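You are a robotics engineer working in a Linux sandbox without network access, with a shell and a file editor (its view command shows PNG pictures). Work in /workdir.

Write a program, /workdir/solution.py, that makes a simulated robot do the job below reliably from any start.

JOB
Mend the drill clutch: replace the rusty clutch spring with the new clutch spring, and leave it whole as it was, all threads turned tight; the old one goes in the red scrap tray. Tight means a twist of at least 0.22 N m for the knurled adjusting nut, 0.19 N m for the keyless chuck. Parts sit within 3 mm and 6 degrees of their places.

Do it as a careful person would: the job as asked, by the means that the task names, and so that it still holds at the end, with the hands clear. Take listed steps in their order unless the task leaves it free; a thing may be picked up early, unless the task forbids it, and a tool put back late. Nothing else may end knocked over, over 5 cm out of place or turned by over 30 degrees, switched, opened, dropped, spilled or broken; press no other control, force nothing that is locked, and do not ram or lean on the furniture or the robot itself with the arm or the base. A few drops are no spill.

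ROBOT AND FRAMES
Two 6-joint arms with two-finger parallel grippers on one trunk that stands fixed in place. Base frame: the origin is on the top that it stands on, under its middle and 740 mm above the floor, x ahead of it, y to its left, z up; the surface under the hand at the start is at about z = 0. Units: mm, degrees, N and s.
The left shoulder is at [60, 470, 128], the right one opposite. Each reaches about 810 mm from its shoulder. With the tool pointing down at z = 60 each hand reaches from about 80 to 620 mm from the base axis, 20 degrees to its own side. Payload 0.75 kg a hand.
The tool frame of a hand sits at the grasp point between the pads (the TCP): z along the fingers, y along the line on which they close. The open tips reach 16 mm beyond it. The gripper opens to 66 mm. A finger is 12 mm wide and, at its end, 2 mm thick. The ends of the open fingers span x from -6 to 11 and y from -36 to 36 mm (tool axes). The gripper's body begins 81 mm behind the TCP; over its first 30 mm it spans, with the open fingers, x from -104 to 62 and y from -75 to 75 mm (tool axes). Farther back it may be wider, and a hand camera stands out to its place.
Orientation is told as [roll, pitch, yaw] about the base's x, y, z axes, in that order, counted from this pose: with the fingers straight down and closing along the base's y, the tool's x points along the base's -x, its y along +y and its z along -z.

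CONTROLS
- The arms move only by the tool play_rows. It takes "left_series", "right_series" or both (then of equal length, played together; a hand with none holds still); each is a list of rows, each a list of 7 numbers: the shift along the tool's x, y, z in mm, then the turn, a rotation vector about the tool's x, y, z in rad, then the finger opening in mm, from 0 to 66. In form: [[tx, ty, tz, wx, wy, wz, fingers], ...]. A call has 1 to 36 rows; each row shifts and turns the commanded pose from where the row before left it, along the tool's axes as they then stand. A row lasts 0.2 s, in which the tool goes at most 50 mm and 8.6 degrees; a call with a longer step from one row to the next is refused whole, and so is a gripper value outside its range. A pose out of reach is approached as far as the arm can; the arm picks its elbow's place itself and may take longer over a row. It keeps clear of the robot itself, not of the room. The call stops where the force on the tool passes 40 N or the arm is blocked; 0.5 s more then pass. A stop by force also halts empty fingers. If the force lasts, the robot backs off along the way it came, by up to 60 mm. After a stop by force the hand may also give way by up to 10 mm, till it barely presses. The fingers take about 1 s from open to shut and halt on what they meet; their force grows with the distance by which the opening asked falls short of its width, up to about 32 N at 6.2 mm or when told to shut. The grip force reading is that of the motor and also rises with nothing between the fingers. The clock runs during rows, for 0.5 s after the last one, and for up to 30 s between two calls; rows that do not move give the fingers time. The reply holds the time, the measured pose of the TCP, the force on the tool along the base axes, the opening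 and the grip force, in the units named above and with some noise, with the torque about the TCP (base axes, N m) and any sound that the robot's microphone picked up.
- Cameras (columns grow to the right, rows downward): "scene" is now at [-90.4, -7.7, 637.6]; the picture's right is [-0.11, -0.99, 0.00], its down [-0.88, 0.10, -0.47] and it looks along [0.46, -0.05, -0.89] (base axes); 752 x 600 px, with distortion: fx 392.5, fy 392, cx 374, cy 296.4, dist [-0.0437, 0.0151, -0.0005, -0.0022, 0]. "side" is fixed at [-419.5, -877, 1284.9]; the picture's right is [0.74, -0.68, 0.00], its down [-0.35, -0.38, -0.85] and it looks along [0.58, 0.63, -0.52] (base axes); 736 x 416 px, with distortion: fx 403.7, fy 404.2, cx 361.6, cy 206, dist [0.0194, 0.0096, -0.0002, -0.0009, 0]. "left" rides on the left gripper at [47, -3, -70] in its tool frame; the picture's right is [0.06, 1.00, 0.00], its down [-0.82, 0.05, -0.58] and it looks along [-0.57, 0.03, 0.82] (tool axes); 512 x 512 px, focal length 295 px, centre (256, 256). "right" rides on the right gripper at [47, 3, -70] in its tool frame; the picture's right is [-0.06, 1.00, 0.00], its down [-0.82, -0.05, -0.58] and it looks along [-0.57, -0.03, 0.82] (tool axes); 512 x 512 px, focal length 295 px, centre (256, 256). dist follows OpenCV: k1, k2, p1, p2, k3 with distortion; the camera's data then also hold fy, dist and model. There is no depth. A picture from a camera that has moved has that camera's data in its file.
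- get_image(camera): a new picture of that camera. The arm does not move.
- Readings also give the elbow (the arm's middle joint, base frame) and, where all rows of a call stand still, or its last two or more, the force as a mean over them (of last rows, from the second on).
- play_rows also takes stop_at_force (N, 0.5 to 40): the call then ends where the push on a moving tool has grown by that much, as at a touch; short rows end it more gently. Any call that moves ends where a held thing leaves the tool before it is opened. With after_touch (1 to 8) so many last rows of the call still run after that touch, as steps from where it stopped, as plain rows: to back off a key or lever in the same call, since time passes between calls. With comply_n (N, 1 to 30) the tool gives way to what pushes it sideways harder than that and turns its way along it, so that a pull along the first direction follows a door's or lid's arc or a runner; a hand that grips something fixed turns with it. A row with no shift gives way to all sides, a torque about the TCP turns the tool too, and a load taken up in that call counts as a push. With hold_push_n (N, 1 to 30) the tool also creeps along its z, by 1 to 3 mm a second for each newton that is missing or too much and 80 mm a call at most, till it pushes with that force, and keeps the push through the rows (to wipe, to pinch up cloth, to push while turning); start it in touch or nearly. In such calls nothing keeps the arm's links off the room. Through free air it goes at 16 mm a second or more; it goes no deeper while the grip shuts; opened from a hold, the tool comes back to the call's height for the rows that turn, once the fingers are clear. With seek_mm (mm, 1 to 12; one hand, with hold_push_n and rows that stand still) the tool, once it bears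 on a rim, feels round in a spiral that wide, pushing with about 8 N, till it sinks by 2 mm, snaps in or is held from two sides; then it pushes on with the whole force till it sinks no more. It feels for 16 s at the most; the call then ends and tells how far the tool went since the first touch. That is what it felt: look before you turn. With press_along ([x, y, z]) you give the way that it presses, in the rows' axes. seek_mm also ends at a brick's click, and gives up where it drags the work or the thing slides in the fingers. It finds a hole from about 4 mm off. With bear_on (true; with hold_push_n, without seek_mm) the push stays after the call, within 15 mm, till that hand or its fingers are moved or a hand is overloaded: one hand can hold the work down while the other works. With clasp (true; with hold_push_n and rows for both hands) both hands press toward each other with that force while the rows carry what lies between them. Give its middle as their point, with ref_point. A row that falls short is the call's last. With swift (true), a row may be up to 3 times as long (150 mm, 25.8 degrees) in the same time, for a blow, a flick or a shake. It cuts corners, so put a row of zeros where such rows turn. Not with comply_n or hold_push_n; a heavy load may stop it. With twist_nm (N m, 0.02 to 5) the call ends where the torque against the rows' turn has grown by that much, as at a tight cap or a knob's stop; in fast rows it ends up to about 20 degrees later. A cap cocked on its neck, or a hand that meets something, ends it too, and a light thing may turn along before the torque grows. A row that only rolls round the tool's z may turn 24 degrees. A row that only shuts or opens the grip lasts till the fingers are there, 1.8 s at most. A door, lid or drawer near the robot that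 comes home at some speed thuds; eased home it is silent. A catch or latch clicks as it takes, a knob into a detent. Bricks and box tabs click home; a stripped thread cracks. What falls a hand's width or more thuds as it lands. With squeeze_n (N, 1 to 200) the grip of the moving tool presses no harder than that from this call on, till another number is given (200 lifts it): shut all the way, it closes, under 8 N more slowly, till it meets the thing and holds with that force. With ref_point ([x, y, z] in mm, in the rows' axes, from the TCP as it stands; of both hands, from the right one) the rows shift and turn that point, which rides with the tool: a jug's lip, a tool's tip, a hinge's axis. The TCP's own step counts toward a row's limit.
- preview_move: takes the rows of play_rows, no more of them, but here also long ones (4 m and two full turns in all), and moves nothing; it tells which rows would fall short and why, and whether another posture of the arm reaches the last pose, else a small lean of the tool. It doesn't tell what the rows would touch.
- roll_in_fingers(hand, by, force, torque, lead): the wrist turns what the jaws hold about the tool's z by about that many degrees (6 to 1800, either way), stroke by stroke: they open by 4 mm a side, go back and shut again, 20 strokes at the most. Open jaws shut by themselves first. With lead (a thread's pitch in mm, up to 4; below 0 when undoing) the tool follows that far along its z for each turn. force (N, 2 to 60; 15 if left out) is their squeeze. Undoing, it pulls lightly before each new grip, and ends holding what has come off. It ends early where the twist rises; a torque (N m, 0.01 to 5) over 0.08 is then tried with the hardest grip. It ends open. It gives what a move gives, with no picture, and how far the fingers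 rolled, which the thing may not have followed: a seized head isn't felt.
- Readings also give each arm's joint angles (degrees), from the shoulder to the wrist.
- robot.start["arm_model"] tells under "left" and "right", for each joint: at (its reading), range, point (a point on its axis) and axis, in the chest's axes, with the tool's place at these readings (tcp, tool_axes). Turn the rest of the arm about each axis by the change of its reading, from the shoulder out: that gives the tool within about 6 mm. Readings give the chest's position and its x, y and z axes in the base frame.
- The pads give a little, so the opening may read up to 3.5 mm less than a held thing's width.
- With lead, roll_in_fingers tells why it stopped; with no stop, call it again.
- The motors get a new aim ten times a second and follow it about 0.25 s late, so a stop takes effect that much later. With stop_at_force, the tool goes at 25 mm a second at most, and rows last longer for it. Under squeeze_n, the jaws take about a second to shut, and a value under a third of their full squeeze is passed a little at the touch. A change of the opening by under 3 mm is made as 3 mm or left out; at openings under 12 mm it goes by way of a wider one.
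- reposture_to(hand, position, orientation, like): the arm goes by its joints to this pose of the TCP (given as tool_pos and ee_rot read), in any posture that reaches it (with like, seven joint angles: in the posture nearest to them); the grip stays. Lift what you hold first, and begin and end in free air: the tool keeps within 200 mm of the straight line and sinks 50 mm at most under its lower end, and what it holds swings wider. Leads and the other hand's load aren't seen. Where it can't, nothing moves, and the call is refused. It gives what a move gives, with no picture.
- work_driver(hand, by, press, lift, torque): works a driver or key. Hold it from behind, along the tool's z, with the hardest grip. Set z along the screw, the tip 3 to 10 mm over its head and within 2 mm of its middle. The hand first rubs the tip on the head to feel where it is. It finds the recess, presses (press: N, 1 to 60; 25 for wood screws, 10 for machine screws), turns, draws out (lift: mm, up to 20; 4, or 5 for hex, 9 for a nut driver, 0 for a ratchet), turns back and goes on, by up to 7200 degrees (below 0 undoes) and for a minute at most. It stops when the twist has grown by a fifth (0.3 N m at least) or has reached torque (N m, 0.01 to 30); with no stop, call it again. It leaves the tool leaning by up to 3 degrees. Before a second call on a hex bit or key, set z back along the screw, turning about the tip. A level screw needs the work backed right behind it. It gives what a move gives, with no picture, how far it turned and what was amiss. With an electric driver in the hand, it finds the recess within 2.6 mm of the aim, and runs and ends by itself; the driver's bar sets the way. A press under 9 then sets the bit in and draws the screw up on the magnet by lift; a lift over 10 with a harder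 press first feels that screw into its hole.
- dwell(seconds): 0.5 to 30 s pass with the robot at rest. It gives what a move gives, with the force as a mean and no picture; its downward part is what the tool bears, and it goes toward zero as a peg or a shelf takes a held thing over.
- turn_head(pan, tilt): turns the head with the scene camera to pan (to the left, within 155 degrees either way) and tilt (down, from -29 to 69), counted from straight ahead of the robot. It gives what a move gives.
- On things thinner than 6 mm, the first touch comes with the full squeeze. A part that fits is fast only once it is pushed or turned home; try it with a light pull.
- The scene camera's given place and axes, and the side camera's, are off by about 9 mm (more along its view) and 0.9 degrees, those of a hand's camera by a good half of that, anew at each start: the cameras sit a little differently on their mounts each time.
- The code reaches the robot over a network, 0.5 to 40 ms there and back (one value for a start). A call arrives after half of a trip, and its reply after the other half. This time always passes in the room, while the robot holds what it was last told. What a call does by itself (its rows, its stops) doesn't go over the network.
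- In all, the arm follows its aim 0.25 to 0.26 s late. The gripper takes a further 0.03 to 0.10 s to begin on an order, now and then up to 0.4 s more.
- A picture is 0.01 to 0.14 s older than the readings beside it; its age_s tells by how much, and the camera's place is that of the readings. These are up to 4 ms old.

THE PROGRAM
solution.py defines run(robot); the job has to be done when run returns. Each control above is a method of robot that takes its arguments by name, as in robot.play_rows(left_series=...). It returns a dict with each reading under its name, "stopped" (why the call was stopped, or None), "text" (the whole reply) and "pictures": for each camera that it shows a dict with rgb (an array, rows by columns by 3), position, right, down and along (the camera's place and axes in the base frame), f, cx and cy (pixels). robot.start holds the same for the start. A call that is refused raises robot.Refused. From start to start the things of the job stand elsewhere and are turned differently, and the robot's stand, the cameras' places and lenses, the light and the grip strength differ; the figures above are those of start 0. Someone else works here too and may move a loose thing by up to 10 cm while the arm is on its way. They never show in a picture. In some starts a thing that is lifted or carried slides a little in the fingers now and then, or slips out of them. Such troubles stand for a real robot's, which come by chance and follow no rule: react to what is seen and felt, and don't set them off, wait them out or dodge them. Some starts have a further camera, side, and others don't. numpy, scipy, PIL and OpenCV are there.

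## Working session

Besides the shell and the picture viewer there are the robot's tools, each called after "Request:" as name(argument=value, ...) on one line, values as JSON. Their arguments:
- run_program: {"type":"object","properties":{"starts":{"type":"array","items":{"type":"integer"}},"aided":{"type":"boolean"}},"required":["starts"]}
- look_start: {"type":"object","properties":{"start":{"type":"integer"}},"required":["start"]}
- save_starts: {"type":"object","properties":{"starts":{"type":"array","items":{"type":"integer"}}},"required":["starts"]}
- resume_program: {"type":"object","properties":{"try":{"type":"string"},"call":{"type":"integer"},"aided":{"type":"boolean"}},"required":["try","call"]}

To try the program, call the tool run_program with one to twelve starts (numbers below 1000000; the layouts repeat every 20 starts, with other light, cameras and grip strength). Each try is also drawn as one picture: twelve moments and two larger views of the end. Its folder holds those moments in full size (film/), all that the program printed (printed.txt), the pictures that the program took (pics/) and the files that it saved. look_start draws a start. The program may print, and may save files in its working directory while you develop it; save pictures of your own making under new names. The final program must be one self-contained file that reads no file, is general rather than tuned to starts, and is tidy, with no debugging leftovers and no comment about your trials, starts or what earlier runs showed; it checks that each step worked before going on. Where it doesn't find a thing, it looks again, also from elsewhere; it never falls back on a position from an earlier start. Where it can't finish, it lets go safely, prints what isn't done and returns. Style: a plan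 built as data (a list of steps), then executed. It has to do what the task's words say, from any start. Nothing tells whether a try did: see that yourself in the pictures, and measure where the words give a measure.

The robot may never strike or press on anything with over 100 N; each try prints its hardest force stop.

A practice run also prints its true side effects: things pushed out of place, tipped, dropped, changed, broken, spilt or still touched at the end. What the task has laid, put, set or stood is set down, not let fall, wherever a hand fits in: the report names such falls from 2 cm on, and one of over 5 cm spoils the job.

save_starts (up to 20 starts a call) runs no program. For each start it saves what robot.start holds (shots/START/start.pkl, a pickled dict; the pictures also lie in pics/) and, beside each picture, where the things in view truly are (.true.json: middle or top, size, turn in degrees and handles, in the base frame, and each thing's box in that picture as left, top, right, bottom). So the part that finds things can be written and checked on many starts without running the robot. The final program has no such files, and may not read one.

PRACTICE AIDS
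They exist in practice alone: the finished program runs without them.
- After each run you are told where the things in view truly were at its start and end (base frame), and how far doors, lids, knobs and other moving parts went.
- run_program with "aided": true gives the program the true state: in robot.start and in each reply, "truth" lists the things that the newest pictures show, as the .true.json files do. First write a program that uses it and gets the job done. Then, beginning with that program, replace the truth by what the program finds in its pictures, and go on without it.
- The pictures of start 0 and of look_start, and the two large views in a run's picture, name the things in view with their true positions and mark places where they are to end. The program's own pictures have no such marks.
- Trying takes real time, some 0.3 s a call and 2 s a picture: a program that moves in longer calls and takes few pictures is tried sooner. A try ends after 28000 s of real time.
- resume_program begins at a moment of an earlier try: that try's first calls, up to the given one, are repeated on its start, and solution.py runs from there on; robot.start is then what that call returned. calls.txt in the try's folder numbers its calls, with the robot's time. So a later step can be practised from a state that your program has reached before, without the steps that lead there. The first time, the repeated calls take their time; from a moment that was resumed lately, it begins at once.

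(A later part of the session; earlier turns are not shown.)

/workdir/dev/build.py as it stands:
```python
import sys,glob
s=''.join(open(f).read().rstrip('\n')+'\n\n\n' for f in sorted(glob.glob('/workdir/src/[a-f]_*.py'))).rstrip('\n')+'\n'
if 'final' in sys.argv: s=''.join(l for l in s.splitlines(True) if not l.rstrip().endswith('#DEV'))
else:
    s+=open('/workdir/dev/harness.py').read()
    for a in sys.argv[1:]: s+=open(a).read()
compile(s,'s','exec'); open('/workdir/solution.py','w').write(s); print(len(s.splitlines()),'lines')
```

```bash
cd /workdir && cat src/e_cell.py; cat dev/an67.py dev/an62.py
```

```text
# ---------------------------------------------------------------- the workplace

VIEW_HEIGHT = 290.0
LOOSE_THING_RANGE = 130.0
SURE_LIKENESS = 1.5
WORK_AREA = np.array([250.0, 0.0, 0.0])

# Where an arm looks from at first: distance, swing away from the drill, and roll of the hand.
STATIONS = ((220, 0, 0), (200, -25, 0), (330, 0, 30), (400, 0, -30), (200, 35, 0), (200, 70, 0),
            (300, 20, -20), (300, -20, 20), (280, 0, 0), (380, 0, 0), (200, 105, 0), (300, 50, 0))


@dataclass(eq=False)
class Way:
    """A way for an arm to hold a part: the tool's pose and the part's."""
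    cost: float
    arm: Arm
    tool: np.ndarray
    place: np.ndarray

    def resembles(self, other):
        return np.linalg.norm(step_between(self.tool, other.tool) * np.repeat([1, 80], 3)) < 40


class Cell:
    """The robot, and what it has found out about the things around it."""

    def __init__(self, robot):
        self.robot = robot
        self.arms = [Arm(self, side) for side in ('left', 'right')]
        self.drill = self.worker = None
        self.places = {}  # the pose of each tray, and of each part that is not in a hand
        self.bare = np.zeros(len(BENCH), bool)
        self.heard = ''
        self.tumbled = set()  # the parts that have fallen at some time
        self.chosen, self.failed = [], []  # the ways picked in this attempt, and in failed ones

    def call(self, name, **arguments):
        try:
            reply = getattr(self.robot, name)(**arguments)
        except self.robot.Refused as refusal:
            raise Mishap(f'{name} was refused: {refusal}') from None
        if name != 'get_image':
            for arm in self.arms:
                arm.read(reply)
        self.heard += ''.join(line for line in reply['text'].splitlines() if 'heard' in line)
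        return reply

    def picture(self, camera):
        return Picture(self.call('get_image', camera=camera)['pictures'][camera])

    # What is where

    def position(self, thing):
        return self.places[thing][:3, 3]

    def middle(self, part):
        return apply(self.places[part], part.middle)

    def axis(self, z):
        return apply(self.drill, z * UP)

    def on_spindle(self, thing):
        return thing in self.places and self.position(thing)[2] > 100

    def holder(self, part):
        return next((arm for arm in self.arms if arm.part is part), None)

    @property
    def top(self):
        return max([SPINDLE_TOP] + [self.position(part)[2] + part.height
                                    for part in self.places if self.on_spindle(part)])

    def learn_bench(self, picture):
        self.bare |= picture.share('green', BENCH[:, None]) > 0.8

    def gap_to_unknown(self, points):
        """How far points are from steep mounds wherever no bench and no known thing was seen."""
        unseen = ~self.bare
        known = [(thing.body, place) for thing, place in self.places.items()]
        for solid, place in (DRILL[0], self.drill), *known:
            unseen &= solid.distance(apply(inverse(place), BENCH)) > 25
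        outside, inside = (cKDTree(BENCH[side, :2]).query(points[..., :2])[0]
                           for side in (unseen, ~unseen))
        return outside - inside + 4 + 0.33 * points[..., 2]

    def gap_to_known(self, points, ignored=None):
        solids = [(solid, self.drill) for solid in DRILL]
        solids += [(solid, place) for thing, place in self.places.items() if thing is not ignored
                   for solid in thing.solids]
        return np.min([solid.distance(apply(inverse(place), points)) for solid, place in solids], 0)

    def clearance(self, points, ignored=None):
        """How far points are from everything, including a wall at the far edge of the bench."""
        to_wall = np.percentile(BENCH[self.bare, 0], 99) - points[..., 0]
        return np.min([self.gap_to_known(points, ignored), self.gap_to_unknown(points), to_wall], 0)

    def room(self, tools, part=None):
        """How many times the room that it needs the open hand has on coming down to these poses."""
        widths = (2 * part.radius, part.opening) if part else (0, WIDE_OPEN)
        points, needed = np.split(hand_points(*widths), [3], axis=1)
        hands = np.array([apply(tool, points) for tool in tools])
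        above_bench = np.where(points[:, 2] < -50, hands[..., 2], np.inf)
        gaps = self.clearance(hands, part), self.gap_to_known(hands + 45 * UP, part), above_bench
        return (np.min(gaps, axis=0) / needed.T).min(1)

    def roomiest(self, part, ways):
        """The best of these ways to hold a part, by cost, room and what has already failed."""
        room = self.room([way.tool for way in ways], part)
        costs = [way.cost for way in ways] - 10 * room.clip(max=3) + 1000 * (1 - room).clip(min=0)
        for failed in self.failed:
            costs += [15 * way.resembles(failed) for way in ways]
        for index in costs.argsort():
            way = ways[index]
            if room[index] > 0.3 and way.arm.can_take(way.tool):
                note('roomiest', way.arm.side, way.cost, room[index], apply(way.tool, FINGERTIPS), 'roll', wrap(heading(way.tool) - way.arm.azimuth(way.tool[:3, 3])), 'lean', -np.degrees(np.arcsin(way.tool[2, 0])), 'fall', fall(way.place)) #DEV
                self.chosen.append(way)
                return way
        raise Mishap(f'the hands find no room at the {part.name}')

    def free_spots(self, arm):
        """Some free places of the bench, each after its cost: roomy, handy and easy to get to."""
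        spots = BENCH[self.bare & (BENCH[:, :2] % 30 == 0).all(1)]
        radius, from_mast = apart(spots, arm.foot), apply(inverse(arm.base), spots)
        spots = spots[(radius > 195) & (radius < 450)
                      & (from_mast[:, 0] > 10) & (apart(from_mast, 0) > 190)]
        for thing, place in self.places.items():
            spots = spots[thing.body.distance(apply(inverse(place), spots)) > 45]
        if not len(spots):
            raise Failure('no free place was seen on the bench')
        costs = (np.interp(apart(spots, arm.foot), [195, 260, 320, 450], [14, 2, 0, 4])
                 + 0.02 * apart(spots, self.axis(0)) - 0.15 * self.clearance(spots).clip(max=120))
        return sorted(((costs[index] + 0.05 * self.clutter(arm, spots[index]), spots[index])
                       for index in costs.argsort()[:80]), key=merit)[:20]

    def clutter(self, arm, spot):
        """How much of the way from the spindle to a place leads over other things."""
        gaps = self.gap_to_known(arm.track(self.axis(0), spot) + 5 * UP)
        return ramp(gaps, 50, 10).mean() * apart(spot, self.axis(0))

    def carrier(self, *places):
        """The arm that reaches these places with the least lean, and that lean."""
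        arm = min(self.arms, key=lambda arm: (max(map(arm.lean_for, places)),
                                              apart(places[0], arm.foot)))
        return arm, max(map(arm.lean_for, places))

    # Getting about

    def use(self, arm):
        """Clear the way for an arm, and calibrate it if that is yet to be done."""
        for other in self.arms:
            if other is not arm:
                self.rest(other)
        if not arm.calibrated:
            self.explore(arm)
        if not arm.calibrated:
            raise Mishap(f'the {arm.side} hand camera did not make out the drill')

    def rest(self, arm):
        home = arm.station(0, 240, 310)
        if np.linalg.norm(apply(arm.tool, FINGERTIPS) - home) > 40:
            self.travel(arm, arm.hand_pose(home))

    def explore(self, arm):
        """Look over the bench and at the drill from several postures, and from more if need be."""
        outward = np.sign(arm.shoulder[1])
        for count, (radius, swing, roll) in enumerate(STATIONS, 1):
            toward = arm.azimuth(WORK_AREA if self.drill is None else self.axis(0))
            tips = arm.station(toward + outward * swing, radius, VIEW_HEIGHT)
            self.travel(arm, arm.hand_pose(tips, roll))
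            picture = arm.look()
            if arm.drill_fixes:
                for tray in TRAYS:
                    self.spot_tray(picture, tray)
            if count >= 6 and arm.calibrated and arm.knows_fingers and self.places:
                break

    def travel(self, arm, target):
        """Go to a tool pose, above whatever is on the way unless it is a short hop."""
        level = max(arm.underside(arm.tool), arm.underside(target))
        swing = np.degrees(np.linalg.norm(step_between(arm.tool, target)[3:]))
        if np.hypot(*arm.miss(target)[:2]) > 25 or swing > 20:
            level = max(level, self.top + 15)
            track = arm.track(arm.tool[:3, 3], target[:3, 3])
            if self.drill is None or self.gap_to_unknown(track).min() < 45:
                level = max(level, VIEW_HEIGHT - 10)
        way = [arm.raised(tool, level) for tool in (arm.tool, target)
               if level > arm.underside(tool) + 8]
        arm.trim = np.zeros(3)
        arm.move(*way, target)

    # Looking for things

    def views(self, arm, near):
        """Hand pictures of the bench: of a place first, then around it ever farther out."""
        first = (60, 0) if arm.part is None else (-25, 0)
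        for short, swing in first, (130, 0), (60, 20), (60, -20), (160, 40), (160, -40), (-60, 0):
            radius = np.clip(apart(near, arm.foot) - short, 170, 540)
            height = self.top + 20 if (short, swing) == first else VIEW_HEIGHT
            tips = arm.station(arm.azimuth(near) + swing, radius, height)
            tool = arm.hand_pose(tips, 0, arm.lean_for(tips))
            if self.room([tool])[0] > 1.5 and arm.can_take(tool):
                self.travel(arm, tool)
                yield arm.look()

    def spot_tray(self, picture, tray, reach=LOOSE_THING_RANGE):
        """Look for a tray, near its last place if it has one, and note where it is seen."""
        places = places_near(self.position(tray), reach, 10) if tray in self.places else BENCH[::2]
        _, rough = search(picture, tray.marks, places, range(0, 180, 15))
        score, place = fit_tray(picture, tray, rough)
        note('tray', tray.name, round(score, 2), place[:2, 3], wrap(heading(place))) #DEV
        if score > 0.8:
            self.places[tray] = place
        return score > 0.8

    def floors(self, places):
        """The height of each tray's floor and of the plate, and how far places are from it."""
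        floors = [(tray.body, self.places[tray], TRAY_FLOOR) for tray in TRAYS]
        return [(height, solid.distance(apply(inverse(place), places * [1, 1, 0] + 3 * UP)))
                for solid, place, height in [*floors, (DRILL[0], self.drill, PLATE_TOP)]]

    def floor(self, position):
        """The height of what a loose part at a position rests on."""
        return next((height for height, gap in self.floors(position) if gap < 0), 0.0)

    def match(self, picture, part, level, vertical):
        """The quality of the best match of a part so near to its noted place, and where it is."""
        place = self.places[part]
        slack = np.r_[np.where(np.abs(place[2, :3]) > 0.7, vertical, level), 0]
        quality, found = fit_part(picture, part, inverse(picture.pose) @ place, slack)
        note('match', part.name, round(quality, 2), place[:3, 3], apply(picture.pose, found[:3, 3]), lambda: show(picture, part, found)) #DEV
        return quality, apply(picture.pose, found[:3, 3])

    def may_rest(self, picture, part, places):
        """Whether a part may be at these places: by a tray or the plate, or with mat all around."""
        span = part.radius + part.height / 2
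        rings = (places * [1, 1, 0])[..., None, :] + circle(span + 10, 0, 12)
        gaps = [gap for _, gap in self.floors(places)]
        return (np.min(gaps, axis=0) < span) | (picture.share('green', rings) > 0.4)

    def spot_part(self, picture, part, near, reach):
        """The merit and pose of the best likeness of a loose part, or else its noted pose."""
        places, noted = places_near(at_height(near, 2), reach, 4), self.places[part]
        places = places[self.may_rest(picture, part, places)
                        & (self.gap_to_known(places + 28 * UP, part) > 0)]
        for other in self.places:
            if isinstance(other, Part) and other is not part:
                places = places[apart(places, self.middle(other)) > other.radius + 6]
        best = part.likeness, noted
        for _ in range(6):
            if best[0] > SURE_LIKENESS or not len(places):
                break
            score, place = search(picture, part.marks, places)
            note('spot', part.name, round(score, 2), place[:3, 3]) #DEV
            if score < 0.72:
                break
            position = at_height(place[:3, 3], self.floor(place[:3, 3]))
            fits = list(fit_resting(picture, part, position))
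            if self.gap_to_known(position + 5 * UP, part) < part.radius + part.height / 2:
                fits += [fit for _, level in fits for fit in fit_leaning(picture, part, level)]
            note('resting', part.name, [(round(float(s), 2), round(fall(p))) for s, p in fits[:3] + sorted(fits[3:], key=merit)[-2:]]) #DEV
            score, place = max(fits, key=merit)
            if not part.telltales and place[:3, 2] @ noted[:3, 2] < -0.05:
                place = place @ part.turned_over
            place = place @ turn('z', heading(noted) * (fall(place) < 1))
            middle = apply(place, part.middle)
            score += 0.2 * ramp(apart(middle, near), 60, 20)
            if score > best[0] and self.may_rest(picture, part, middle):
                best = score, place
            places = places[apart(places, position) > 40]
        if best[0] > part.likeness: note('found', part.name, best[0], apply(best[1], part.middle), fall(best[1]), bearing(best[1][:3, 2])) #DEV
        return best

    def move_record(self, part, position):
        self.places[part] = pose(self.places[part][:3, :3], position)

    def lose(self, part):
        """Have a part that is missing from the spindle sought on the bench."""
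        if self.on_spindle(part):
            self.move_record(part, self.axis(0))
            self.tumbled.add(part)

    def sightings(self, part, arm):
        """The likenesses of a loose part in one view after another, of this arm and the other."""
        near = self.middle(part)
        for seeker in sorted(self.arms, key=lambda other: other is not arm):
            self.use(seeker)
            seeker.fingers(WIDE_OPEN)
            for count, picture in enumerate(self.views(seeker, near)):
                for tray in TRAYS:
                    self.spot_tray(picture, tray)
                yield self.spot_part(picture, part, near, 400 if count else LOOSE_THING_RANGE)

    def find(self, part, arm):
        """Find a loose part again, looking from as many places as it takes to be sure."""
        best = part.likeness, self.drill @ shift(z=part.entered)
        for sighting in self.sightings(part, arm):
            best = max(best, sighting, key=merit)
            if best[0] > SURE_LIKENESS:
                break
        self.places[part] = best[1]
        if self.on_spindle(part):
            raise Mishap(f'the {part.name} is not seen on the bench, so it may be on the spindle')
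from lib import *
from multiprocessing import Pool
def make(s):
    R=Run('%s'%s); p=max(k for k,m in R.poses.items() if len(m['places'])>=7); p=min(k for k,m in R.poses.items() if len(m['places'])>=7); m=R.poses[p]
    class Rb: start=R.start
    c=Cell(Rb); import re
    tr=TR[s]; F=shift(tr[0],tr[1],0)@inverse(m['drill']); c.drill=F@m['drill']
    T={t.name:t for t in (*TRAYS,*PARTS.values())}; c.places={T[n]:F@v for n,v in m['places'].items()}
    c.bare=(BENCH[:,0]>-170)&(BENCH[:,0]<680)&(np.abs(BENCH[:,1])<650)
    return c
TR={'052_start1030':(230,50),'052_start1013':(280,0),'052_start1026':(130,-50),'052_start1025':(180,100),'052_start1028':(280,-100),'051_start1019':(180,0)}
def job(a):
    s,name,tipped=a; c=make(s); part=PARTS[name]; rng=np.random.default_rng(1); out=[]
    c.places.pop(CHUCK,None)
    while len(out)<14:
        pos=c.axis(0)+apply(turn('z',rng.uniform(0,360)),[rng.uniform(60,170),0,0]); place=shift(*at_height(pos,c.floor(pos)))@part.resting(tipped,rng.uniform(0,360))
        V=apply(place,part.body.vertices); c.places.pop(part,None)
        if c.gap_to_known(V+0.5*UP).min()<0 or MAST[0].distance(V).min()<0: continue
        c.places[part]=place; ways=[w for arm in c.arms for w in (ways_to_right(arm,part,place) if tipped else ways_to_lift(arm,part,place,()))]
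        room=c.room([w.tool for w in ways],part); ok=[r for r,w in sorted(zip(room,ways),key=lambda x:-x[0])[:60] if r>0.3 and w.arm.can_take(w.tool)]
        out.append((*(pos-c.axis(0))[:2],room.max(),max(ok,default=0)))
    return np.array(out)
if __name__=='__main__':
  with Pool(2) as P:
    for name,tipped in (('chuck',90),('adjusting nut',90),('adjusting nut',0)):
        o=np.vstack(P.map(job,[(s,name,tipped) for s in TR]))
        print(name,tipped,'room>1',(o[:,3]>1).mean().round(2),'>0.3',(o[:,3]>.3).mean().round(2),'ignoring can_take',(o[:,2]>.3).mean().round(2))
from lib import *
import re,glob,time
def cell_at(R,p):
    m=R.poses[p]; c=Cell.__new__(Cell); c.drill=m['drill']; c.bare=R.bare
    T={t.name:t for t in (*TRAYS,*PARTS.values())}; c.places={T[n]:v for n,v in m['places'].items()}
    pic=R.picture(p); pic.mask(pic.blockers); d=inverse(pic.pose)@c.drill; pic.mask([(s,d) for s in (*DRILL[1:],CLUTCH)])
    return c,pic
if __name__=='__main__':
  for name,ps,part in (('050_start4',(95,96,99),COLLAR),('049_start6',(26,),CHUCK),('050_start2',(96,),COLLAR)):
    R=Run(name)
    for p in ps:
        c,pic=cell_at(R,p); t=time.time(); s,T=c.spot_part(pic,part,c.middle(part),400); print(name,p,round(s,2),apply(T,part.middle),round(time.time()-t,1))
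```

```bash
cd /workdir && cat src/a_geom.py src/b_models.py
```

```text
"""Replace the clutch spring of a drill that stands clamped with its chuck upward.

The drill's plate and clamps are the landmark: every hand picture that shows them refines a
model of that arm and its camera. Lengths are in mm, joint angles in degrees, and poses are
4 x 4 matrices in the base frame.
"""
from dataclasses import dataclass
from functools import cached_property
from itertools import product

import cv2
import numpy as np
from scipy.spatial import ConvexHull, cKDTree
from scipy.spatial.transform import Rotation


class Failure(Exception):
    """A step cannot be finished."""


class Mishap(Failure):
    """A step went wrong in a way that a new attempt may mend."""


# ---------------------------------------------------------------- geometry

UP = np.array([0.0, 0.0, 1.0])
FINGERS_DOWN = np.diag([-1.0, 1.0, -1.0])


def pose(rot=np.eye(3), pos=(0, 0, 0)):
    out = np.eye(4)
    out[:3, :3], out[:3, 3] = rot, pos
    return out


def shift(x=0.0, y=0.0, z=0.0):
    return pose(pos=(x, y, z))


def turn(axes, degrees):
    return pose(Rotation.from_euler(axes, degrees, degrees=True).as_matrix())


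def about(point, rotation):
    return shift(*point) @ rotation @ shift(*-point)


def from_axes(axes, pos):
    return pose(Rotation.from_matrix(np.transpose(axes)).as_matrix(), pos)


def inverse(frame):
    return pose(frame[:3, :3].T, -frame[:3, :3].T @ frame[:3, 3])


def apply(frame, points):
    return np.asarray(points, float) @ frame[:3, :3].T + frame[:3, 3]


def motion(step):
    """The pose for a shift followed by a rotation vector."""
    return pose(Rotation.from_rotvec(step[3:]).as_matrix(), step[:3])


def step_between(first, second):
    change = inverse(first) @ second
    return np.r_[change[:3, 3], Rotation.from_matrix(change[:3, :3]).as_rotvec()]


def adjoint(frame):
    rot = frame[:3, :3]
    return np.block([[rot, np.cross(frame[:3, 3], rot.T).T], [np.zeros((3, 3)), rot]])


def bearing(vector):
    return np.degrees(np.arctan2(vector[1], vector[0]))


def heading(frame):
    """The direction of a frame about the vertical, taken from its y axis."""
    return bearing(frame[:3, 1]) - 90


def fall(frame):
    """How far a part is tipped over, from 0 when upright to 180 when on its head."""
    return np.degrees(np.arccos(np.clip(frame[2, 2], -1, 1)))


def merit(pair):
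    return pair[0]


def wrap(degrees):
    return (degrees + 180) % 360 - 180


def apart(first, second):
    """The horizontal distance between points."""
    return np.linalg.norm((first - second)[..., :2], axis=-1)


def at_height(point, z):
    return np.r_[point[:2], z]


def ramp(value, zero, one):
    return np.clip((value - zero) / (one - zero), 0, 1)


def grid(*ranges):
    return np.array(list(product(*ranges)), float)


def circle(radius, z, count=36):
    angle = np.arange(count) * 2 * np.pi / count
    return np.c_[radius * np.cos(angle), radius * np.sin(angle), np.full(count, z)]


def lathe(*profile):
    return np.vstack([circle(radius, z) for radius, z in profile])


def block(xs, ys, zs, corner=0.0):
    """The vertices of a box with rounded upright edges and a chamfered top."""
    angles = np.radians(np.add.outer([0, 90, 180, 270], [0, 30, 60, 90])).ravel()
    rays = np.c_[np.cos(angles), np.sin(angles)]
    (x0, x1), (y0, y1) = np.add(xs, [corner, -corner]), np.add(ys, [corner, -corner])
    centres = np.repeat([[x1, y1], [x0, y1], [x0, y0], [x1, y0]], 4, axis=0)
    levels = (zs[0], corner), (zs[1] - 1, corner), (zs[1], corner - 1)
    return np.vstack([np.c_[centres + radius * rays, np.full(16, z)] for z, radius in levels])


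class Solid:
    """A convex body, with the colours on both sides of its outline if that is to be traced."""

    def __init__(self, vertices, colours=None):
        self.vertices, self.colours = np.asarray(vertices, float), colours
        self.faces = np.unique(ConvexHull(self.vertices).equations.round(4), axis=0)

    def hides(self, eye, points, grow=1.0):
        gap = self.faces[:, :3] @ eye + self.faces[:, 3] - grow
        rate = (points - eye) @ self.faces[:, :3].T
        crossing = -gap / np.where(np.abs(rate) < 1e-9, 1e-9, rate)
        enters = np.where(rate < 0, crossing, 0).max(1)
        leaves = np.where(rate < 0, np.inf, crossing).min(1)
        return (enters < leaves) & (enters < 0.985)

    def distance(self, points):
        """The least that points may lie away from the body."""
        return (points @ self.faces[:, :3].T + self.faces[:, 3]).max(-1)

    def outline(self, eye, spacing):
        """Points and tangents on the silhouette, the given angle apart as seen from the eye."""
        rays = self.vertices - eye
        rays /= np.linalg.norm(rays, axis=1)[:, None]
        ahead = rays.mean(0) / np.linalg.norm(rays.mean(0))
        across = np.cross(ahead, np.eye(3)[np.abs(ahead).argmin()])
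        flat = np.c_[rays @ across, rays @ np.cross(ahead, across)]
        flat /= np.maximum(rays @ ahead, 0.02)[:, None]
        first = cv2.convexHull((1000 * flat).astype(np.float32), returnPoints=False).ravel()
        second = np.roll(first, -1)
        lengths = np.linalg.norm(rays[first] - rays[second], axis=1)
        starts = np.r_[0, np.cumsum(lengths)]
        along = np.arange(spacing / 2, starts[-1], spacing)
        side = np.searchsorted(starts, along) - 1
        tangents = self.vertices[second[side]] - self.vertices[first[side]]
        share = (along - starts[side]) / lengths[side]
        return self.vertices[first[side]] + tangents * share[:, None], tangents


# ---------------------------------------------------------------- what the things look like

# The drill's own frame has its origin on the bench under the spindle, and x along the handle.
DRILL = [
    Solid(block((-57.3, 193.5), (-70.3, 70.3), (0, 9.8), 4.9), ('grey', 'green')),
    Solid(block((-21.6, 21.6), (37.5, 50.9), (9.8, 91.7), 1.5), ('blue', 'not blue')),
    Solid(block((-21.6, 21.6), (-50.9, -37.5), (9.8, 91.7), 1.5), ('blue', 'not blue')),
    Solid(lathe((26, 15), (31, 60), (31.5, 110), (26, 134))),
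    Solid(lathe((21, 134), (7, 183))),
    Solid(block((20, 146), (-19, 19), (40, 92), 3)),
    Solid(block((30, 58), (-8, 8), (90, 112), 3)),
    Solid(block((141, 176), (-34, 34), (10, 122), 8)),
]
CLUTCH = Solid(lathe((26.5, 134), (26.5, 173), (21, 219), (12, 232), (5, 237)))
PLATE_TOP, SPINDLE_TOP = 9.8, 183.0
EDGE_BIAS = {'grey': 0.7, 'blue': 0.6, 'plain': 0.0}

# Marks are groups of points and the colour that a picture should show there.
DRILL_MARKS = [
    ('red', grid([158], [-18, 18], [75, 105])),
    ('red', grid([-12, 12], [0], [95, 112])),
    ('blue', grid([-10, 10], [-44, 44], [60, 84])),
    ('grey', grid([-44, 45, 90, 135, 180], [-58, 58], [10])),
    ('green', np.r_[grid([-45, 20, 90, 180], [-88, 88], [0]), grid([-75, 212], [-50, 50], [0])]),
    ('plain', grid([0], [0], [155, 175, 200, 222])),
]


@dataclass(eq=False)
class Tray:
    name: str
    colour: str
    size: tuple

    def __post_init__(self):
        x, y, z = np.divide(self.size, [2, 2, 1])
        level = (z + TRAY_FLOOR) / 2
        self.body = Solid(block((-x, x), (-y, y), (0, z), 2))
        walls = [((-x, x), (s * y, s * (y - 3))) for s in (1, -1)]
        walls += [((s * x, s * (x - 3)), (-y, y)) for s in (1, -1)]
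        self.solids = [Solid(grid(xs, ys, (0, z))) for xs, ys in walls]
        self.marks = [
            (self.colour, grid([10 - x, 0, x - 10], [10 - y, 0, y - 10], [level])),
            ('not ' + self.colour, np.r_[grid([-x - 15, x + 15], [10 - y, 0, y - 10], [level]),
                                         grid([10 - x, 0, x - 10], [-y - 15, y + 15], [level])]),
            ('green', grid([-x - 18, x + 18], [-y - 18, y + 18], [0])),
        ]


TRAY_FLOOR = 4.0
SCRAP_TRAY = Tray('scrap tray', 'red', (110, 130, 25))
SPARES_TRAY = Tray('spares tray', 'blue', (90, 110, 12))
TRAYS = SCRAP_TRAY, SPARES_TRAY

# Points on the plane of the bench, out to beyond the reach of the arms.
BENCH = grid(np.arange(-200, 801, 10), np.arange(-960, 961, 10), [0])

# The foot of the robot's camera mast, and the mast with the space under it, in the base frame.
MAST = [Solid(lathe((50, 0), (50, 120)) - [10, 0, 0]),
        Solid(np.r_[lathe((28, 0), (28, 120)) - [10, 0, 0],
                    lathe((28, 0), (28, 580)) - [170, 0, 0]])]

WIDE_OPEN = 66.0

# One finger's silhouette in the tool frame, with y counted from its pad.
FINGER = np.array([[-19.75, 5.1, -35], [-1.14, -0.09, 16], [9.16, 0.11, 16], [14.6, 16, -15]])
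FINGER_BODY = Solid([*FINGER[1:3], [-33, 8.7, -70], [23, 41, -64], [-36, 70, -70], [23, 70, -70]])


def hand_points(closed, opened):
    """Points on the hand and on the way of its fingers, with the room that each of them needs."""
    def both(*spans):
        return np.r_[spans, np.negative(spans)] / 2

    ways = both(closed + 2, (closed + opened) / 2, opened + 3)
    return np.r_[grid([-4, 1, 6, 11], ways, [16, 8], [3]),
                 grid([-10, 1, 12], both(opened + 20), [0], [4]),
                 grid([-20, 0, 20], both(opened + 10, opened + 52), [-35], [6]),
                 grid(np.linspace(-104, 70, 7), np.linspace(-75, 75, 6), [-78, -120], [10]),
                 grid([-45, 45], [-45, 45], [-160, -210], [10])]


SLIDES = (0, (4, 0.6, 4, 4)), (0, (8, 0.6, 14, 16)), (22, (6, 0.6, 10, 12))


@dataclass(eq=False)
class Part:
    """A round part, described upright with its foot at the origin."""
    name: str
    colour: str
    profile: tuple          # (radius, z) of its outside
    rims: tuple             # (radius, z) of the circles that show as edges
    face: tuple             # radius and z of a band on its top
    seat: float             # z of its foot when the drill is whole
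    entered: float          # z of its foot when it lies loose on the spindle
    tips: float             # z of the fingertips on it when it is gripped on the bench
    overreach: float = 0    # how much deeper they go on the spindle
    squeeze: float = 40
    vagueness: float = 3    # how far off its height may look in a picture
    likeness: float = 1.3   # the merit from which a thing on the bench is taken for it
    slides: tuple = SLIDES  # how it may shift in a grip: a drop, and the slack around that
    pitch: float = 0
    tight: float = 0
    telltales: tuple = ()   # colour, radius, z and weight of the bands that tell its ends apart

    def __post_init__(self):
        self.body = Solid(lathe(*self.profile))
        self.solids = [self.body]
        self.radius, self.height = np.max(self.profile, axis=0)
        self.middle = self.height / 2 * UP
        self.spindle_tips = self.tips - self.overreach
        self.turned_over = about(self.middle, turn('y', 180))
        self.opening = min(WIDE_OPEN, 2 * self.radius + 20)
        around = self.radius + 4 + self.height / 6
        self.marks = [(self.colour, circle(*self.face, 16)),
                      ('not ' + self.colour, circle(around, self.height / 2, 16)),
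                      ('not ' + self.colour, circle(around + 6, self.height / 2, 16))]

    def resting(self, fall, direction=0.0):
        """Its pose on a floor with its middle over the origin, tipped over toward a direction."""
        tipped = turn('yz', [fall, direction]) @ shift(*-self.middle)
        return shift(z=-apply(tipped, self.body.vertices)[:, 2].min()) @ tipped


CHUCK = Part('chuck', 'dark', ((20, 0), (20.8, 17), (20.8, 44), (11, 58), (5, 63)),
             ((20, 0), (19, 45.5), (11, 58)), (17, 20),
             seat=174, entered=179, tips=14, pitch=1.27, tight=0.19,
             telltales=(('light', 16, 51.5, 0.2),))
COLLAR = Part('collar', 'dark', ((26.5, 0), (26.5, 35), (26, 39)),
              ((26.3, 0), (26, 39), (9, 39)), (17, 39), seat=134, entered=135, tips=6,
              telltales=(('light', 27, 6.5, 0.8), ('black', 17, 0, 0.2), ('black', 17, 39, -0.2)))
NUT = Part('adjusting nut', 'brass', ((19.8, 0), (19.8, 12)),
           ((19.6, 0), (19.6, 12), (11.5, 12)), (15.5, 12),
           seat=156, entered=168, tips=1.5, overreach=7, vagueness=4, slides=SLIDES[:2],
           pitch=2, tight=0.22)
OLD_SPRING, NEW_SPRING = (
    Part(name, colour, ((16, 0), (16, 15)), ((15.6, 1), (15.5, 14.3), (13, 14.3)), (14.3, 14),
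         seat=140, entered=140, tips=3, squeeze=15, vagueness=6, likeness=1.1,
         slides=((0, (1, 0.6, 1, 0)), (0, (1, 0.6, 12, 0))))
    for name, colour in (('rusty spring', 'rust'), ('new spring', 'plain')))
```

```bash
cd /workdir && cp -r src src_v27 && python3 dev/build.py && cat dev/harness.py | head -60
```

```text
1951 lines


# ---- dev harness
import pickle, time, traceback
np.set_printoptions(precision=1, suppress=True, linewidth=220)
_N = []; _LOG = []; _ST = {'clock': 0, 'pic': -1}; _SHOW = []
def note(*a):
    out = []
    for x in a:
        if callable(x): x = x()
        if x is None: continue
        out.append('%.2f' % x if isinstance(x, float) else str(x))
    _N.append('%6.1f c%-3d p%-3d ' % (_ST['clock'], len(_LOG), _ST['pic']) + ' '.join(out))
def fixerr(arm, camera, picture):
    here = inverse(arm.mount)
    d = apply(camera @ here, arm.point) - apply(picture.pose @ here, arm.point)
    return 'err %s %.2fdeg' % (d, np.degrees(np.linalg.norm(step_between(picture.pose, camera)[3:])))
def show(picture, part, found):
    _SHOW.append((_ST['pic'], part.name, found, picture.pose))
_POSES = {}; _look = Arm.look
def _look2(self):
    p = _look(self); c = self.cell; _ST['cell'] = c
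    _POSES[_ST['pic']] = dict(pose=p.pose, side=self.side, mount=self.mount, width=self.width, drill=c.drill, part=self.part and self.part.name, hold=self.hold, places={t.name: v for t, v in c.places.items()}, call=len(_LOG))
    return p
Arm.look = _look2
class _Proxy:
    def __init__(s, r): s._r = r; s.start = r.start; s.Refused = r.Refused
    def __getattr__(s, name):
        def f(**k):
            o = getattr(s._r, name)(**k)
            _LOG.append((name, k, o)); _ST['clock'] = o.get('clock', _ST['clock'])
            if name == 'get_image': _ST['pic'] += 1
            x = [l for l in o['text'].split('\n') if l and not l.startswith(('left_', 'right_', 'chest', 'clock', 'head', 'left joints', 'right joints', 'stops so far'))]
            if x and name != 'get_image': note('TEXT', x)
            for t in o.get('truth', []):
                if any(w in t['name'] for w in ('chuck', 'collar', 'nut', 'spring')) and _ST.get(t['name']) != (t.get('centre'), t.get('tilt')):
                    _ST[t['name']] = (t.get('centre'), t.get('tilt')); note('    TRUTH', t['name'], t.get('centre'), t.get('foot_top_z'), 'tilt', t.get('tilt'), 'yaw', t.get('yaw'))
            return o
        return f
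_run = run
def run(robot):
    t = time.process_time()
    try: _run(_Proxy(robot))
    except Exception: print(traceback.format_exc()[-1200:])
    finally:
        open('notes.txt', 'w').write('\n'.join(_N) + '\n')
        for n, k, o in _LOG:
            for d in o.get('pictures', {}).values(): d['rgb'] = cv2.imencode('.png', np.ascontiguousarray(d['rgb']))[1]
        pickle.dump((robot.start, _LOG, _SHOW, _POSES, _ST['cell'].bare if 'cell' in _ST else None), open('log.pkl', 'wb'))
        print('clock', _ST['clock'], 'calls', len(_LOG), 'pics', _ST['pic'] + 1, 'cpu %.0f' % (time.process_time() - t))
```

Request:
run_program(starts=[1029,1033,1034,1035,1036,1037,1038,1039,1040,1041,1042,1043])

```text
start 1029: the program did not end by itself; ended at 76 s after 35 calls; force stops 0; side effects: none; picture: runs/053_start1029/film.png
truly, at the start (base frame, mm): clutch spring middle [151.0, 64.0, 12.0], turned -75.0 degrees; clutch collar middle [180.0, -100.0, 154.0], turned -90.0 degrees; keyless chuck middle [180.0, -100.0, 206.0], turned -90.0 degrees; red scrap tray top [190.0, -300.0, 4.0], turned -90.0 degrees; leaflet middle [412.0, 230.0, 133.0], turned -87.0 degrees; scrap tray middle [190.0, -300.0, 13.0], turned -90.0 degrees
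truly, at the end (base frame, mm): clutch spring middle [151.0, 64.0, 12.0], turned -75.0 degrees; clutch collar middle [180.0, -100.0, 154.0], turned -90.0 degrees; keyless chuck middle [180.0, -100.0, 206.0], turned -90.0 degrees; red scrap tray top [190.0, -300.0, 4.0], turned -90.0 degrees; spares tray middle [151.0, 64.0, 6.0], turned -75.0 degrees; scrap tray middle [190.0, -300.0, 13.0], turned -90.0 degrees; leaflet middle [412.0, 230.0, 133.0], turned -87.0 degrees

start 1033: the program ran to its end; ended at 855 s after 428 calls; force stops 0; side effects: none; picture: runs/053_start1033/film.png
truly, at the start (base frame, mm): clutch spring middle [202.0, 156.0, 12.0], turned -93.0 degrees; clutch collar middle [280.0, 0.0, 154.0], turned -90.0 degrees; keyless chuck middle [280.0, 0.0, 206.0], turned -90.0 degrees; red scrap tray top [290.0, -200.0, 4.0], turned -90.0 degrees; leaflet middle [499.0, 336.0, 133.0], turned -100.0 degrees; scrap tray middle [290.0, -200.0, 13.0], turned -90.0 degrees
truly, at the end (base frame, mm): clutch spring middle [280.0, -1.0, 148.0], turned -168.0 degrees; knurled adjusting nut middle [280.0, 0.0, 162.0], turned -41.0 degrees; clutch collar middle [280.0, 0.0, 154.0], turned -90.0 degrees; keyless chuck middle [280.0, 0.0, 206.0], turned 55.0 degrees; rusty clutch spring middle [289.0, -200.0, 12.0], turned -120.0 degrees; red scrap tray top [290.0, -200.0, 4.0], turned -90.0 degrees; leaflet middle [499.0, 336.0, 133.0], turned -100.0 degrees; scrap tray middle [290.0, -200.0, 13.0], turned -90.0 degrees
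Setback: the fingers missed the rusty spring.
The new spring is in, the drill is whole and tight, and the old spring is scrapped.
clock 855.0 calls 428 pics 74 cpu 137

start 1034: the program ran to its end; ended at 923 s after 436 calls; force stops 0; side effects: none; picture: runs/053_start1034/film.png
truly, at the start (base frame, mm): clutch spring middle [244.0, 178.0, 12.0], turned -75.0 degrees; clutch collar middle [180.0, 0.0, 154.0], turned -90.0 degrees; keyless chuck middle [180.0, 0.0, 206.0], turned -90.0 degrees; red scrap tray top [190.0, -200.0, 4.0], turned -90.0 degrees; scrap tray middle [190.0, -200.0, 13.0], turned -90.0 degrees; spares tray middle [244.0, 178.0, 6.0], turned -75.0 degrees; leaflet middle [566.0, 195.0, 133.0], turned -90.0 degrees
truly, at the end (base frame, mm): clutch spring middle [180.0, 1.0, 148.0], turned -140.0 degrees; clutch collar middle [180.0, 0.0, 154.0], turned -87.0 degrees; keyless chuck middle [180.0, 0.0, 206.0], turned 34.0 degrees; rusty clutch spring middle [188.0, -198.0, 12.0], turned -87.0 degrees; red scrap tray top [190.0, -200.0, 4.0], turned -90.0 degrees; scrap tray middle [190.0, -200.0, 13.0], turned -90.0 degrees
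Setback: the chuck is no longer where it was.
The new spring is in, the drill is whole and tight, and the old spring is scrapped.
clock 923.5 calls 436 pics 84 cpu 157

start 1035: the program ran to its end; ended at 805 s after 429 calls; force stops 0; side effects: none; picture: runs/053_start1035/film.png
truly, at the start (base frame, mm): clutch spring middle [138.0, 169.0, 12.0], turned -65.0 degrees; clutch collar middle [230.0, 0.0, 154.0], turned -90.0 degrees; keyless chuck middle [230.0, 0.0, 206.0], turned -90.0 degrees; red scrap tray top [240.0, -200.0, 4.0], turned -90.0 degrees; leaflet middle [527.0, 317.0, 133.0], turned -79.0 degrees; scrap tray middle [240.0, -200.0, 13.0], turned -90.0 degrees
truly, at the end (base frame, mm): clutch collar middle [230.0, 0.0, 154.0], turned -90.0 degrees; keyless chuck middle [230.0, 0.0, 206.0], turned 54.0 degrees; rusty clutch spring middle [238.0, -200.0, 12.0], turned -119.0 degrees; red scrap tray top [240.0, -200.0, 4.0], turned -90.0 degrees; leaflet middle [527.0, 317.0, 133.0], turned -79.0 degrees; scrap tray middle [240.0, -200.0, 13.0], turned -90.0 degrees
The new spring is in, the drill is whole and tight, and the old spring is scrapped.
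clock 805.1 calls 429 pics 73 cpu 127

start 1036: the program did not end by itself; ended at 420 s after 170 calls; force stops 0; side effects: rw worn is still touched; picture: runs/053_start1036/film.png
truly, at the start (base frame, mm): clutch spring middle [244.0, 224.0, 12.0], turned -119.0 degrees; clutch collar middle [230.0, 50.0, 154.0], turned -90.0 degrees; keyless chuck middle [230.0, 50.0, 206.0], turned -90.0 degrees; red scrap tray top [240.0, -150.0, 4.0], turned -90.0 degrees; leaflet middle [503.0, 369.0, 133.0], turned -100.0 degrees; spares tray middle [244.0, 224.0, 6.0], turned -119.0 degrees
truly, at the end (base frame, mm): clutch spring middle [244.0, 224.0, 12.0], turned -119.0 degrees; knurled adjusting nut middle [288.0, 403.0, 6.0], turned 30.0 degrees; clutch collar middle [302.0, 552.0, 20.0], turned -1.0 degrees; keyless chuck middle [46.0, 201.0, 32.0], turned 42.0 degrees; rusty clutch spring middle [240.0, -151.0, 81.0], turned -101.0 degrees; red scrap tray top [240.0, -150.0, 4.0], turned -90.0 degrees; scrap tray middle [240.0, -150.0, 13.0], turned -90.0 degrees; leaflet middle [503.0, 369.0, 133.0], turned -100.0 degrees; spares tray middle [244.0, 224.0, 6.0], turned -119.0 degrees

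start 1037: the program did not end by itself; ended at 150 s after 95 calls; force stops 0; side effects: none; picture: runs/053_start1037/film.png
truly, at the start (base frame, mm): clutch spring middle [337.0, 224.0, 12.0], turned -115.0 degrees; clutch collar middle [230.0, 50.0, 154.0], turned -90.0 degrees; keyless chuck middle [230.0, 50.0, 206.0], turned -90.0 degrees; red scrap tray top [240.0, -150.0, 4.0], turned -90.0 degrees; leaflet middle [579.0, 316.0, 133.0], turned -81.0 degrees; spares tray middle [337.0, 224.0, 6.0], turned -115.0 degrees
truly, at the end (base frame, mm): clutch spring middle [337.0, 224.0, 12.0], turned -115.0 degrees; knurled adjusting nut middle [230.0, 50.0, 162.0], turned -90.0 degrees; clutch collar middle [184.0, 242.0, 20.0], turned -113.0 degrees; keyless chuck middle [63.0, 188.0, 32.0], turned 44.0 degrees; rusty clutch spring middle [230.0, 50.0, 148.0], turned -90.0 degrees; red scrap tray top [240.0, -150.0, 4.0], turned -90.0 degrees; spares tray middle [337.0, 224.0, 6.0], turned -115.0 degrees; leaflet middle [579.0, 316.0, 133.0], turned -81.0 degrees; scrap tray middle [240.0, -150.0, 13.0], turned -90.0 degrees

start 1038: the program ran to its end; ended at 729 s after 405 calls; force stops 0; side effects: none; picture: runs/053_start1038/film.png
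truly, at the start (base frame, mm): clutch spring middle [118.0, 312.0, 12.0], turned -66.0 degrees; clutch collar middle [180.0, 100.0, 154.0], turned -90.0 degrees; keyless chuck middle [180.0, 100.0, 206.0], turned -90.0 degrees; red scrap tray top [190.0, -100.0, 4.0], turned -90.0 degrees; spares tray middle [118.0, 312.0, 6.0], turned -66.0 degrees
truly, at the end (base frame, mm): clutch spring middle [180.0, 101.0, 148.0], turned 167.0 degrees; clutch collar middle [180.0, 100.0, 154.0], turned -90.0 degrees; keyless chuck middle [180.0, 100.0, 206.0], turned 70.0 degrees; rusty clutch spring middle [190.0, -98.0, 12.0], turned -96.0 degrees; red scrap tray top [190.0, -100.0, 4.0], turned -90.0 degrees; spares tray middle [118.0, 312.0, 6.0], turned -66.0 degrees; leaflet middle [576.0, 276.0, 133.0], turned -89.0 degrees
The new spring is in, the drill is whole and tight, and the old spring is scrapped.
clock 728.6 calls 405 pics 73 cpu 126

start 1039: the program ran to its end; ended at 777 s after 426 calls; force stops 0; side effects: none; picture: runs/053_start1039/film.png
truly, at the start (base frame, mm): clutch spring middle [80.0, 178.0, 12.0], turned -64.0 degrees; clutch collar middle [180.0, 0.0, 154.0], turned -90.0 degrees; keyless chuck middle [180.0, 0.0, 206.0], turned -90.0 degrees; red scrap tray top [190.0, -200.0, 4.0], turned -90.0 degrees; leaflet middle [510.0, 240.0, 133.0], turned -70.0 degrees; scrap tray middle [190.0, -200.0, 13.0], turned -90.0 degrees
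truly, at the end (base frame, mm): clutch spring middle [179.0, 1.0, 148.0], turned -39.0 degrees; knurled adjusting nut middle [180.0, 0.0, 162.0], turned -91.0 degrees; clutch collar middle [180.0, 0.0, 154.0], turned -90.0 degrees; keyless chuck middle [180.0, 0.0, 206.0], turned 51.0 degrees; rusty clutch spring middle [191.0, -199.0, 12.0], turned -86.0 degrees; red scrap tray top [190.0, -200.0, 4.0], turned -90.0 degrees; leaflet middle [510.0, 240.0, 133.0], turned -70.0 degrees; scrap tray middle [190.0, -200.0, 13.0], turned -90.0 degrees
The new spring is in, the drill is whole and tight, and the old spring is scrapped.
clock 777.1 calls 426 pics 73 cpu 142

start 1040: the program did not end by itself; ended at 144 s after 86 calls; force stops 0; side effects: none; picture: runs/053_start1040/film.png
truly, at the start (base frame, mm): clutch collar middle [230.0, 0.0, 154.0], turned -90.0 degrees; keyless chuck middle [230.0, 0.0, 206.0], turned -90.0 degrees; red scrap tray top [240.0, -200.0, 4.0], turned -90.0 degrees; leaflet middle [473.0, 371.0, 133.0], turned -79.0 degrees; scrap tray middle [240.0, -200.0, 13.0], turned -90.0 degrees
truly, at the end (base frame, mm): clutch spring middle [145.0, 151.0, 12.0], turned -62.0 degrees; clutch collar middle [230.0, 0.0, 154.0], turned -90.0 degrees; keyless chuck middle [26.0, -210.0, 32.0], turned 93.0 degrees; red scrap tray top [240.0, -200.0, 4.0], turned -90.0 degrees; scrap tray middle [240.0, -200.0, 13.0], turned -90.0 degrees; leaflet middle [473.0, 371.0, 133.0], turned -79.0 degrees; spares tray middle [145.0, 151.0, 6.0], turned -62.0 degrees

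start 1041: the program ran to its end; ended at 852 s after 433 calls; force stops 0; side effects: none; picture: runs/053_start1041/film.png
truly, at the start (base frame, mm): clutch spring middle [220.0, 87.0, 12.0], turned -72.0 degrees; clutch collar middle [280.0, -100.0, 154.0], turned -90.0 degrees; keyless chuck middle [280.0, -100.0, 206.0], turned -90.0 degrees; red scrap tray top [290.0, -300.0, 4.0], turned -90.0 degrees; scrap tray middle [290.0, -300.0, 13.0], turned -90.0 degrees
truly, at the end (base frame, mm): clutch collar middle [280.0, -100.0, 154.0], turned -90.0 degrees; keyless chuck middle [280.0, -100.0, 206.0], turned -23.0 degrees; rusty clutch spring middle [291.0, -301.0, 12.0], turned -113.0 degrees; red scrap tray top [290.0, -300.0, 4.0], turned -90.0 degrees; scrap tray middle [290.0, -300.0, 13.0], turned -90.0 degrees
Setback: the chuck is no longer where it was.
The new spring is in, the drill is whole and tight, and the old spring is scrapped.
clock 852.4 calls 433 pics 86 cpu 158

start 1042: the program did not end by itself; ended at 118 s after 63 calls; force stops 0; side effects: none; picture: runs/053_start1042/film.png
truly, at the start (base frame, mm): clutch spring middle [220.0, 258.0, 12.0], turned -108.0 degrees; clutch collar middle [180.0, 100.0, 154.0], turned -90.0 degrees; keyless chuck middle [180.0, 100.0, 206.0], turned -90.0 degrees; red scrap tray top [190.0, -100.0, 4.0], turned -90.0 degrees; leaflet middle [454.0, 416.0, 133.0], turned -91.0 degrees; spares tray middle [220.0, 258.0, 6.0], turned -108.0 degrees
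truly, at the end (base frame, mm): clutch spring middle [220.0, 258.0, 12.0], turned -108.0 degrees; clutch collar middle [180.0, 100.0, 154.0], turned -90.0 degrees; keyless chuck middle [180.0, 100.0, 211.0], turned 68.0 degrees; red scrap tray top [190.0, -100.0, 4.0], turned -90.0 degrees; spares tray middle [220.0, 258.0, 6.0], turned -108.0 degrees; scrap tray middle [190.0, -100.0, 13.0], turned -90.0 degrees; leaflet middle [454.0, 416.0, 133.0], turned -91.0 degrees

start 1043: the program did not end by itself; ended at 177 s after 108 calls; force stops 0; side effects: rw nut is still touched; picture: runs/053_start1043/film.png
truly, at the start (base frame, mm): clutch spring middle [162.0, 99.0, 12.0], turned -98.0 degrees; clutch collar middle [180.0, -50.0, 154.0], turned -90.0 degrees; keyless chuck middle [180.0, -50.0, 206.0], turned -90.0 degrees; scrap tray middle [190.0, -250.0, 13.0], turned -90.0 degrees; leaflet middle [523.0, 180.0, 133.0], turned -83.0 degrees
truly, at the end (base frame, mm): clutch spring middle [162.0, 99.0, 12.0], turned -98.0 degrees; knurled adjusting nut middle [180.0, -50.0, 162.0], turned -90.0 degrees; clutch collar middle [372.0, -298.0, 20.0], turned -135.0 degrees; keyless chuck middle [13.0, -195.0, 32.0], turned 92.0 degrees; rusty clutch spring middle [180.0, -50.0, 148.0], turned -90.0 degrees; red scrap tray top [190.0, -250.0, 4.0], turned -90.0 degrees; spares tray middle [162.0, 99.0, 6.0], turned -98.0 degrees; scrap tray middle [190.0, -250.0, 13.0], turned -90.0 degrees; leaflet middle [523.0, 180.0, 133.0], turned -83.0 degrees
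```

```bash
cd /workdir; for s in 1029 1036 1037 1040 1042 1043; do echo "== $s"; ls runs/053_start$s | tr '\n' ' '; echo; cat runs/053_start$s/printed.txt | tail -5; tail -3 runs/053_start$s/calls.txt | cut -c1-250; done; free -m; uptime; ps aux --sort=-%mem | head -8 | cut -c1-200; df -h /workdir /tmp | cat
```

```text
== 1029
calls.txt film film.png pics printed.txt solution.py 
33 72.4 s play_rows
34 76.2 s play_rows
35 76.2 s get_image
== 1036
calls.txt film film.png pics printed.txt solution.py 
168 416.8 s get_image
169 419.5 s play_rows
170 419.8 s get_image
== 1037
calls.txt film film.png pics printed.txt solution.py 
93 148.2 s play_rows
94 149.8 s play_rows
95 149.8 s get_image
== 1040
calls.txt film film.png pics printed.txt solution.py 
84 142.2 s play_rows
85 144.1 s play_rows
86 144.1 s get_image
== 1042
calls.txt film film.png pics printed.txt solution.py 
61 116.8 s play_rows
62 117.6 s play_rows
63 117.6 s get_image
== 1043
calls.txt film film.png pics printed.txt solution.py 
106 174.9 s play_rows
107 175.7 s reposture_to
108 177.3 s play_rows
               total        used        free      shared  buff/cache   available
Mem:            3984         396        3378          13         455        3588
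Swap:              0           0           0
 05:13:14 up 11:22,  0 users,  load average: 0.18, 1.80, 5.49
USER       PID %CPU %MEM    VSZ   RSS TTY      STAT START   TIME COMMAND
root         1  0.6  0.3  67048 14572 ?        S<Ll Dec24   4:40 /process_api --firecracker-init --addr 0.0.0.0:2024 --max-ws-buffer-size 32768 --block-local-connections --log-vsock-port 5002 --contro
agent    19749  0.0  0.1   7112  4220 ?        R    05:13   0:00 ps aux --sort=-%mem
agent      445  0.0  0.0   6280  3480 ?        Ss   Dec24   0:01 bash /dev/fd/3
agent    19707  0.0  0.0   6280  3472 ?        S    05:13   0:00 bash /dev/fd/3
agent    19751  0.0  0.0   7696  3428 ?        S    05:13   0:00 cut -c1-200
agent    19750  0.0  0.0   7696  3232 ?        S    05:13   0:00 head -8
Filesystem      Size  Used Avail Use% Mounted on
/dev/vda        252G   14G   68G  18% /
/dev/vda        252G   14G   68G  18% /
```

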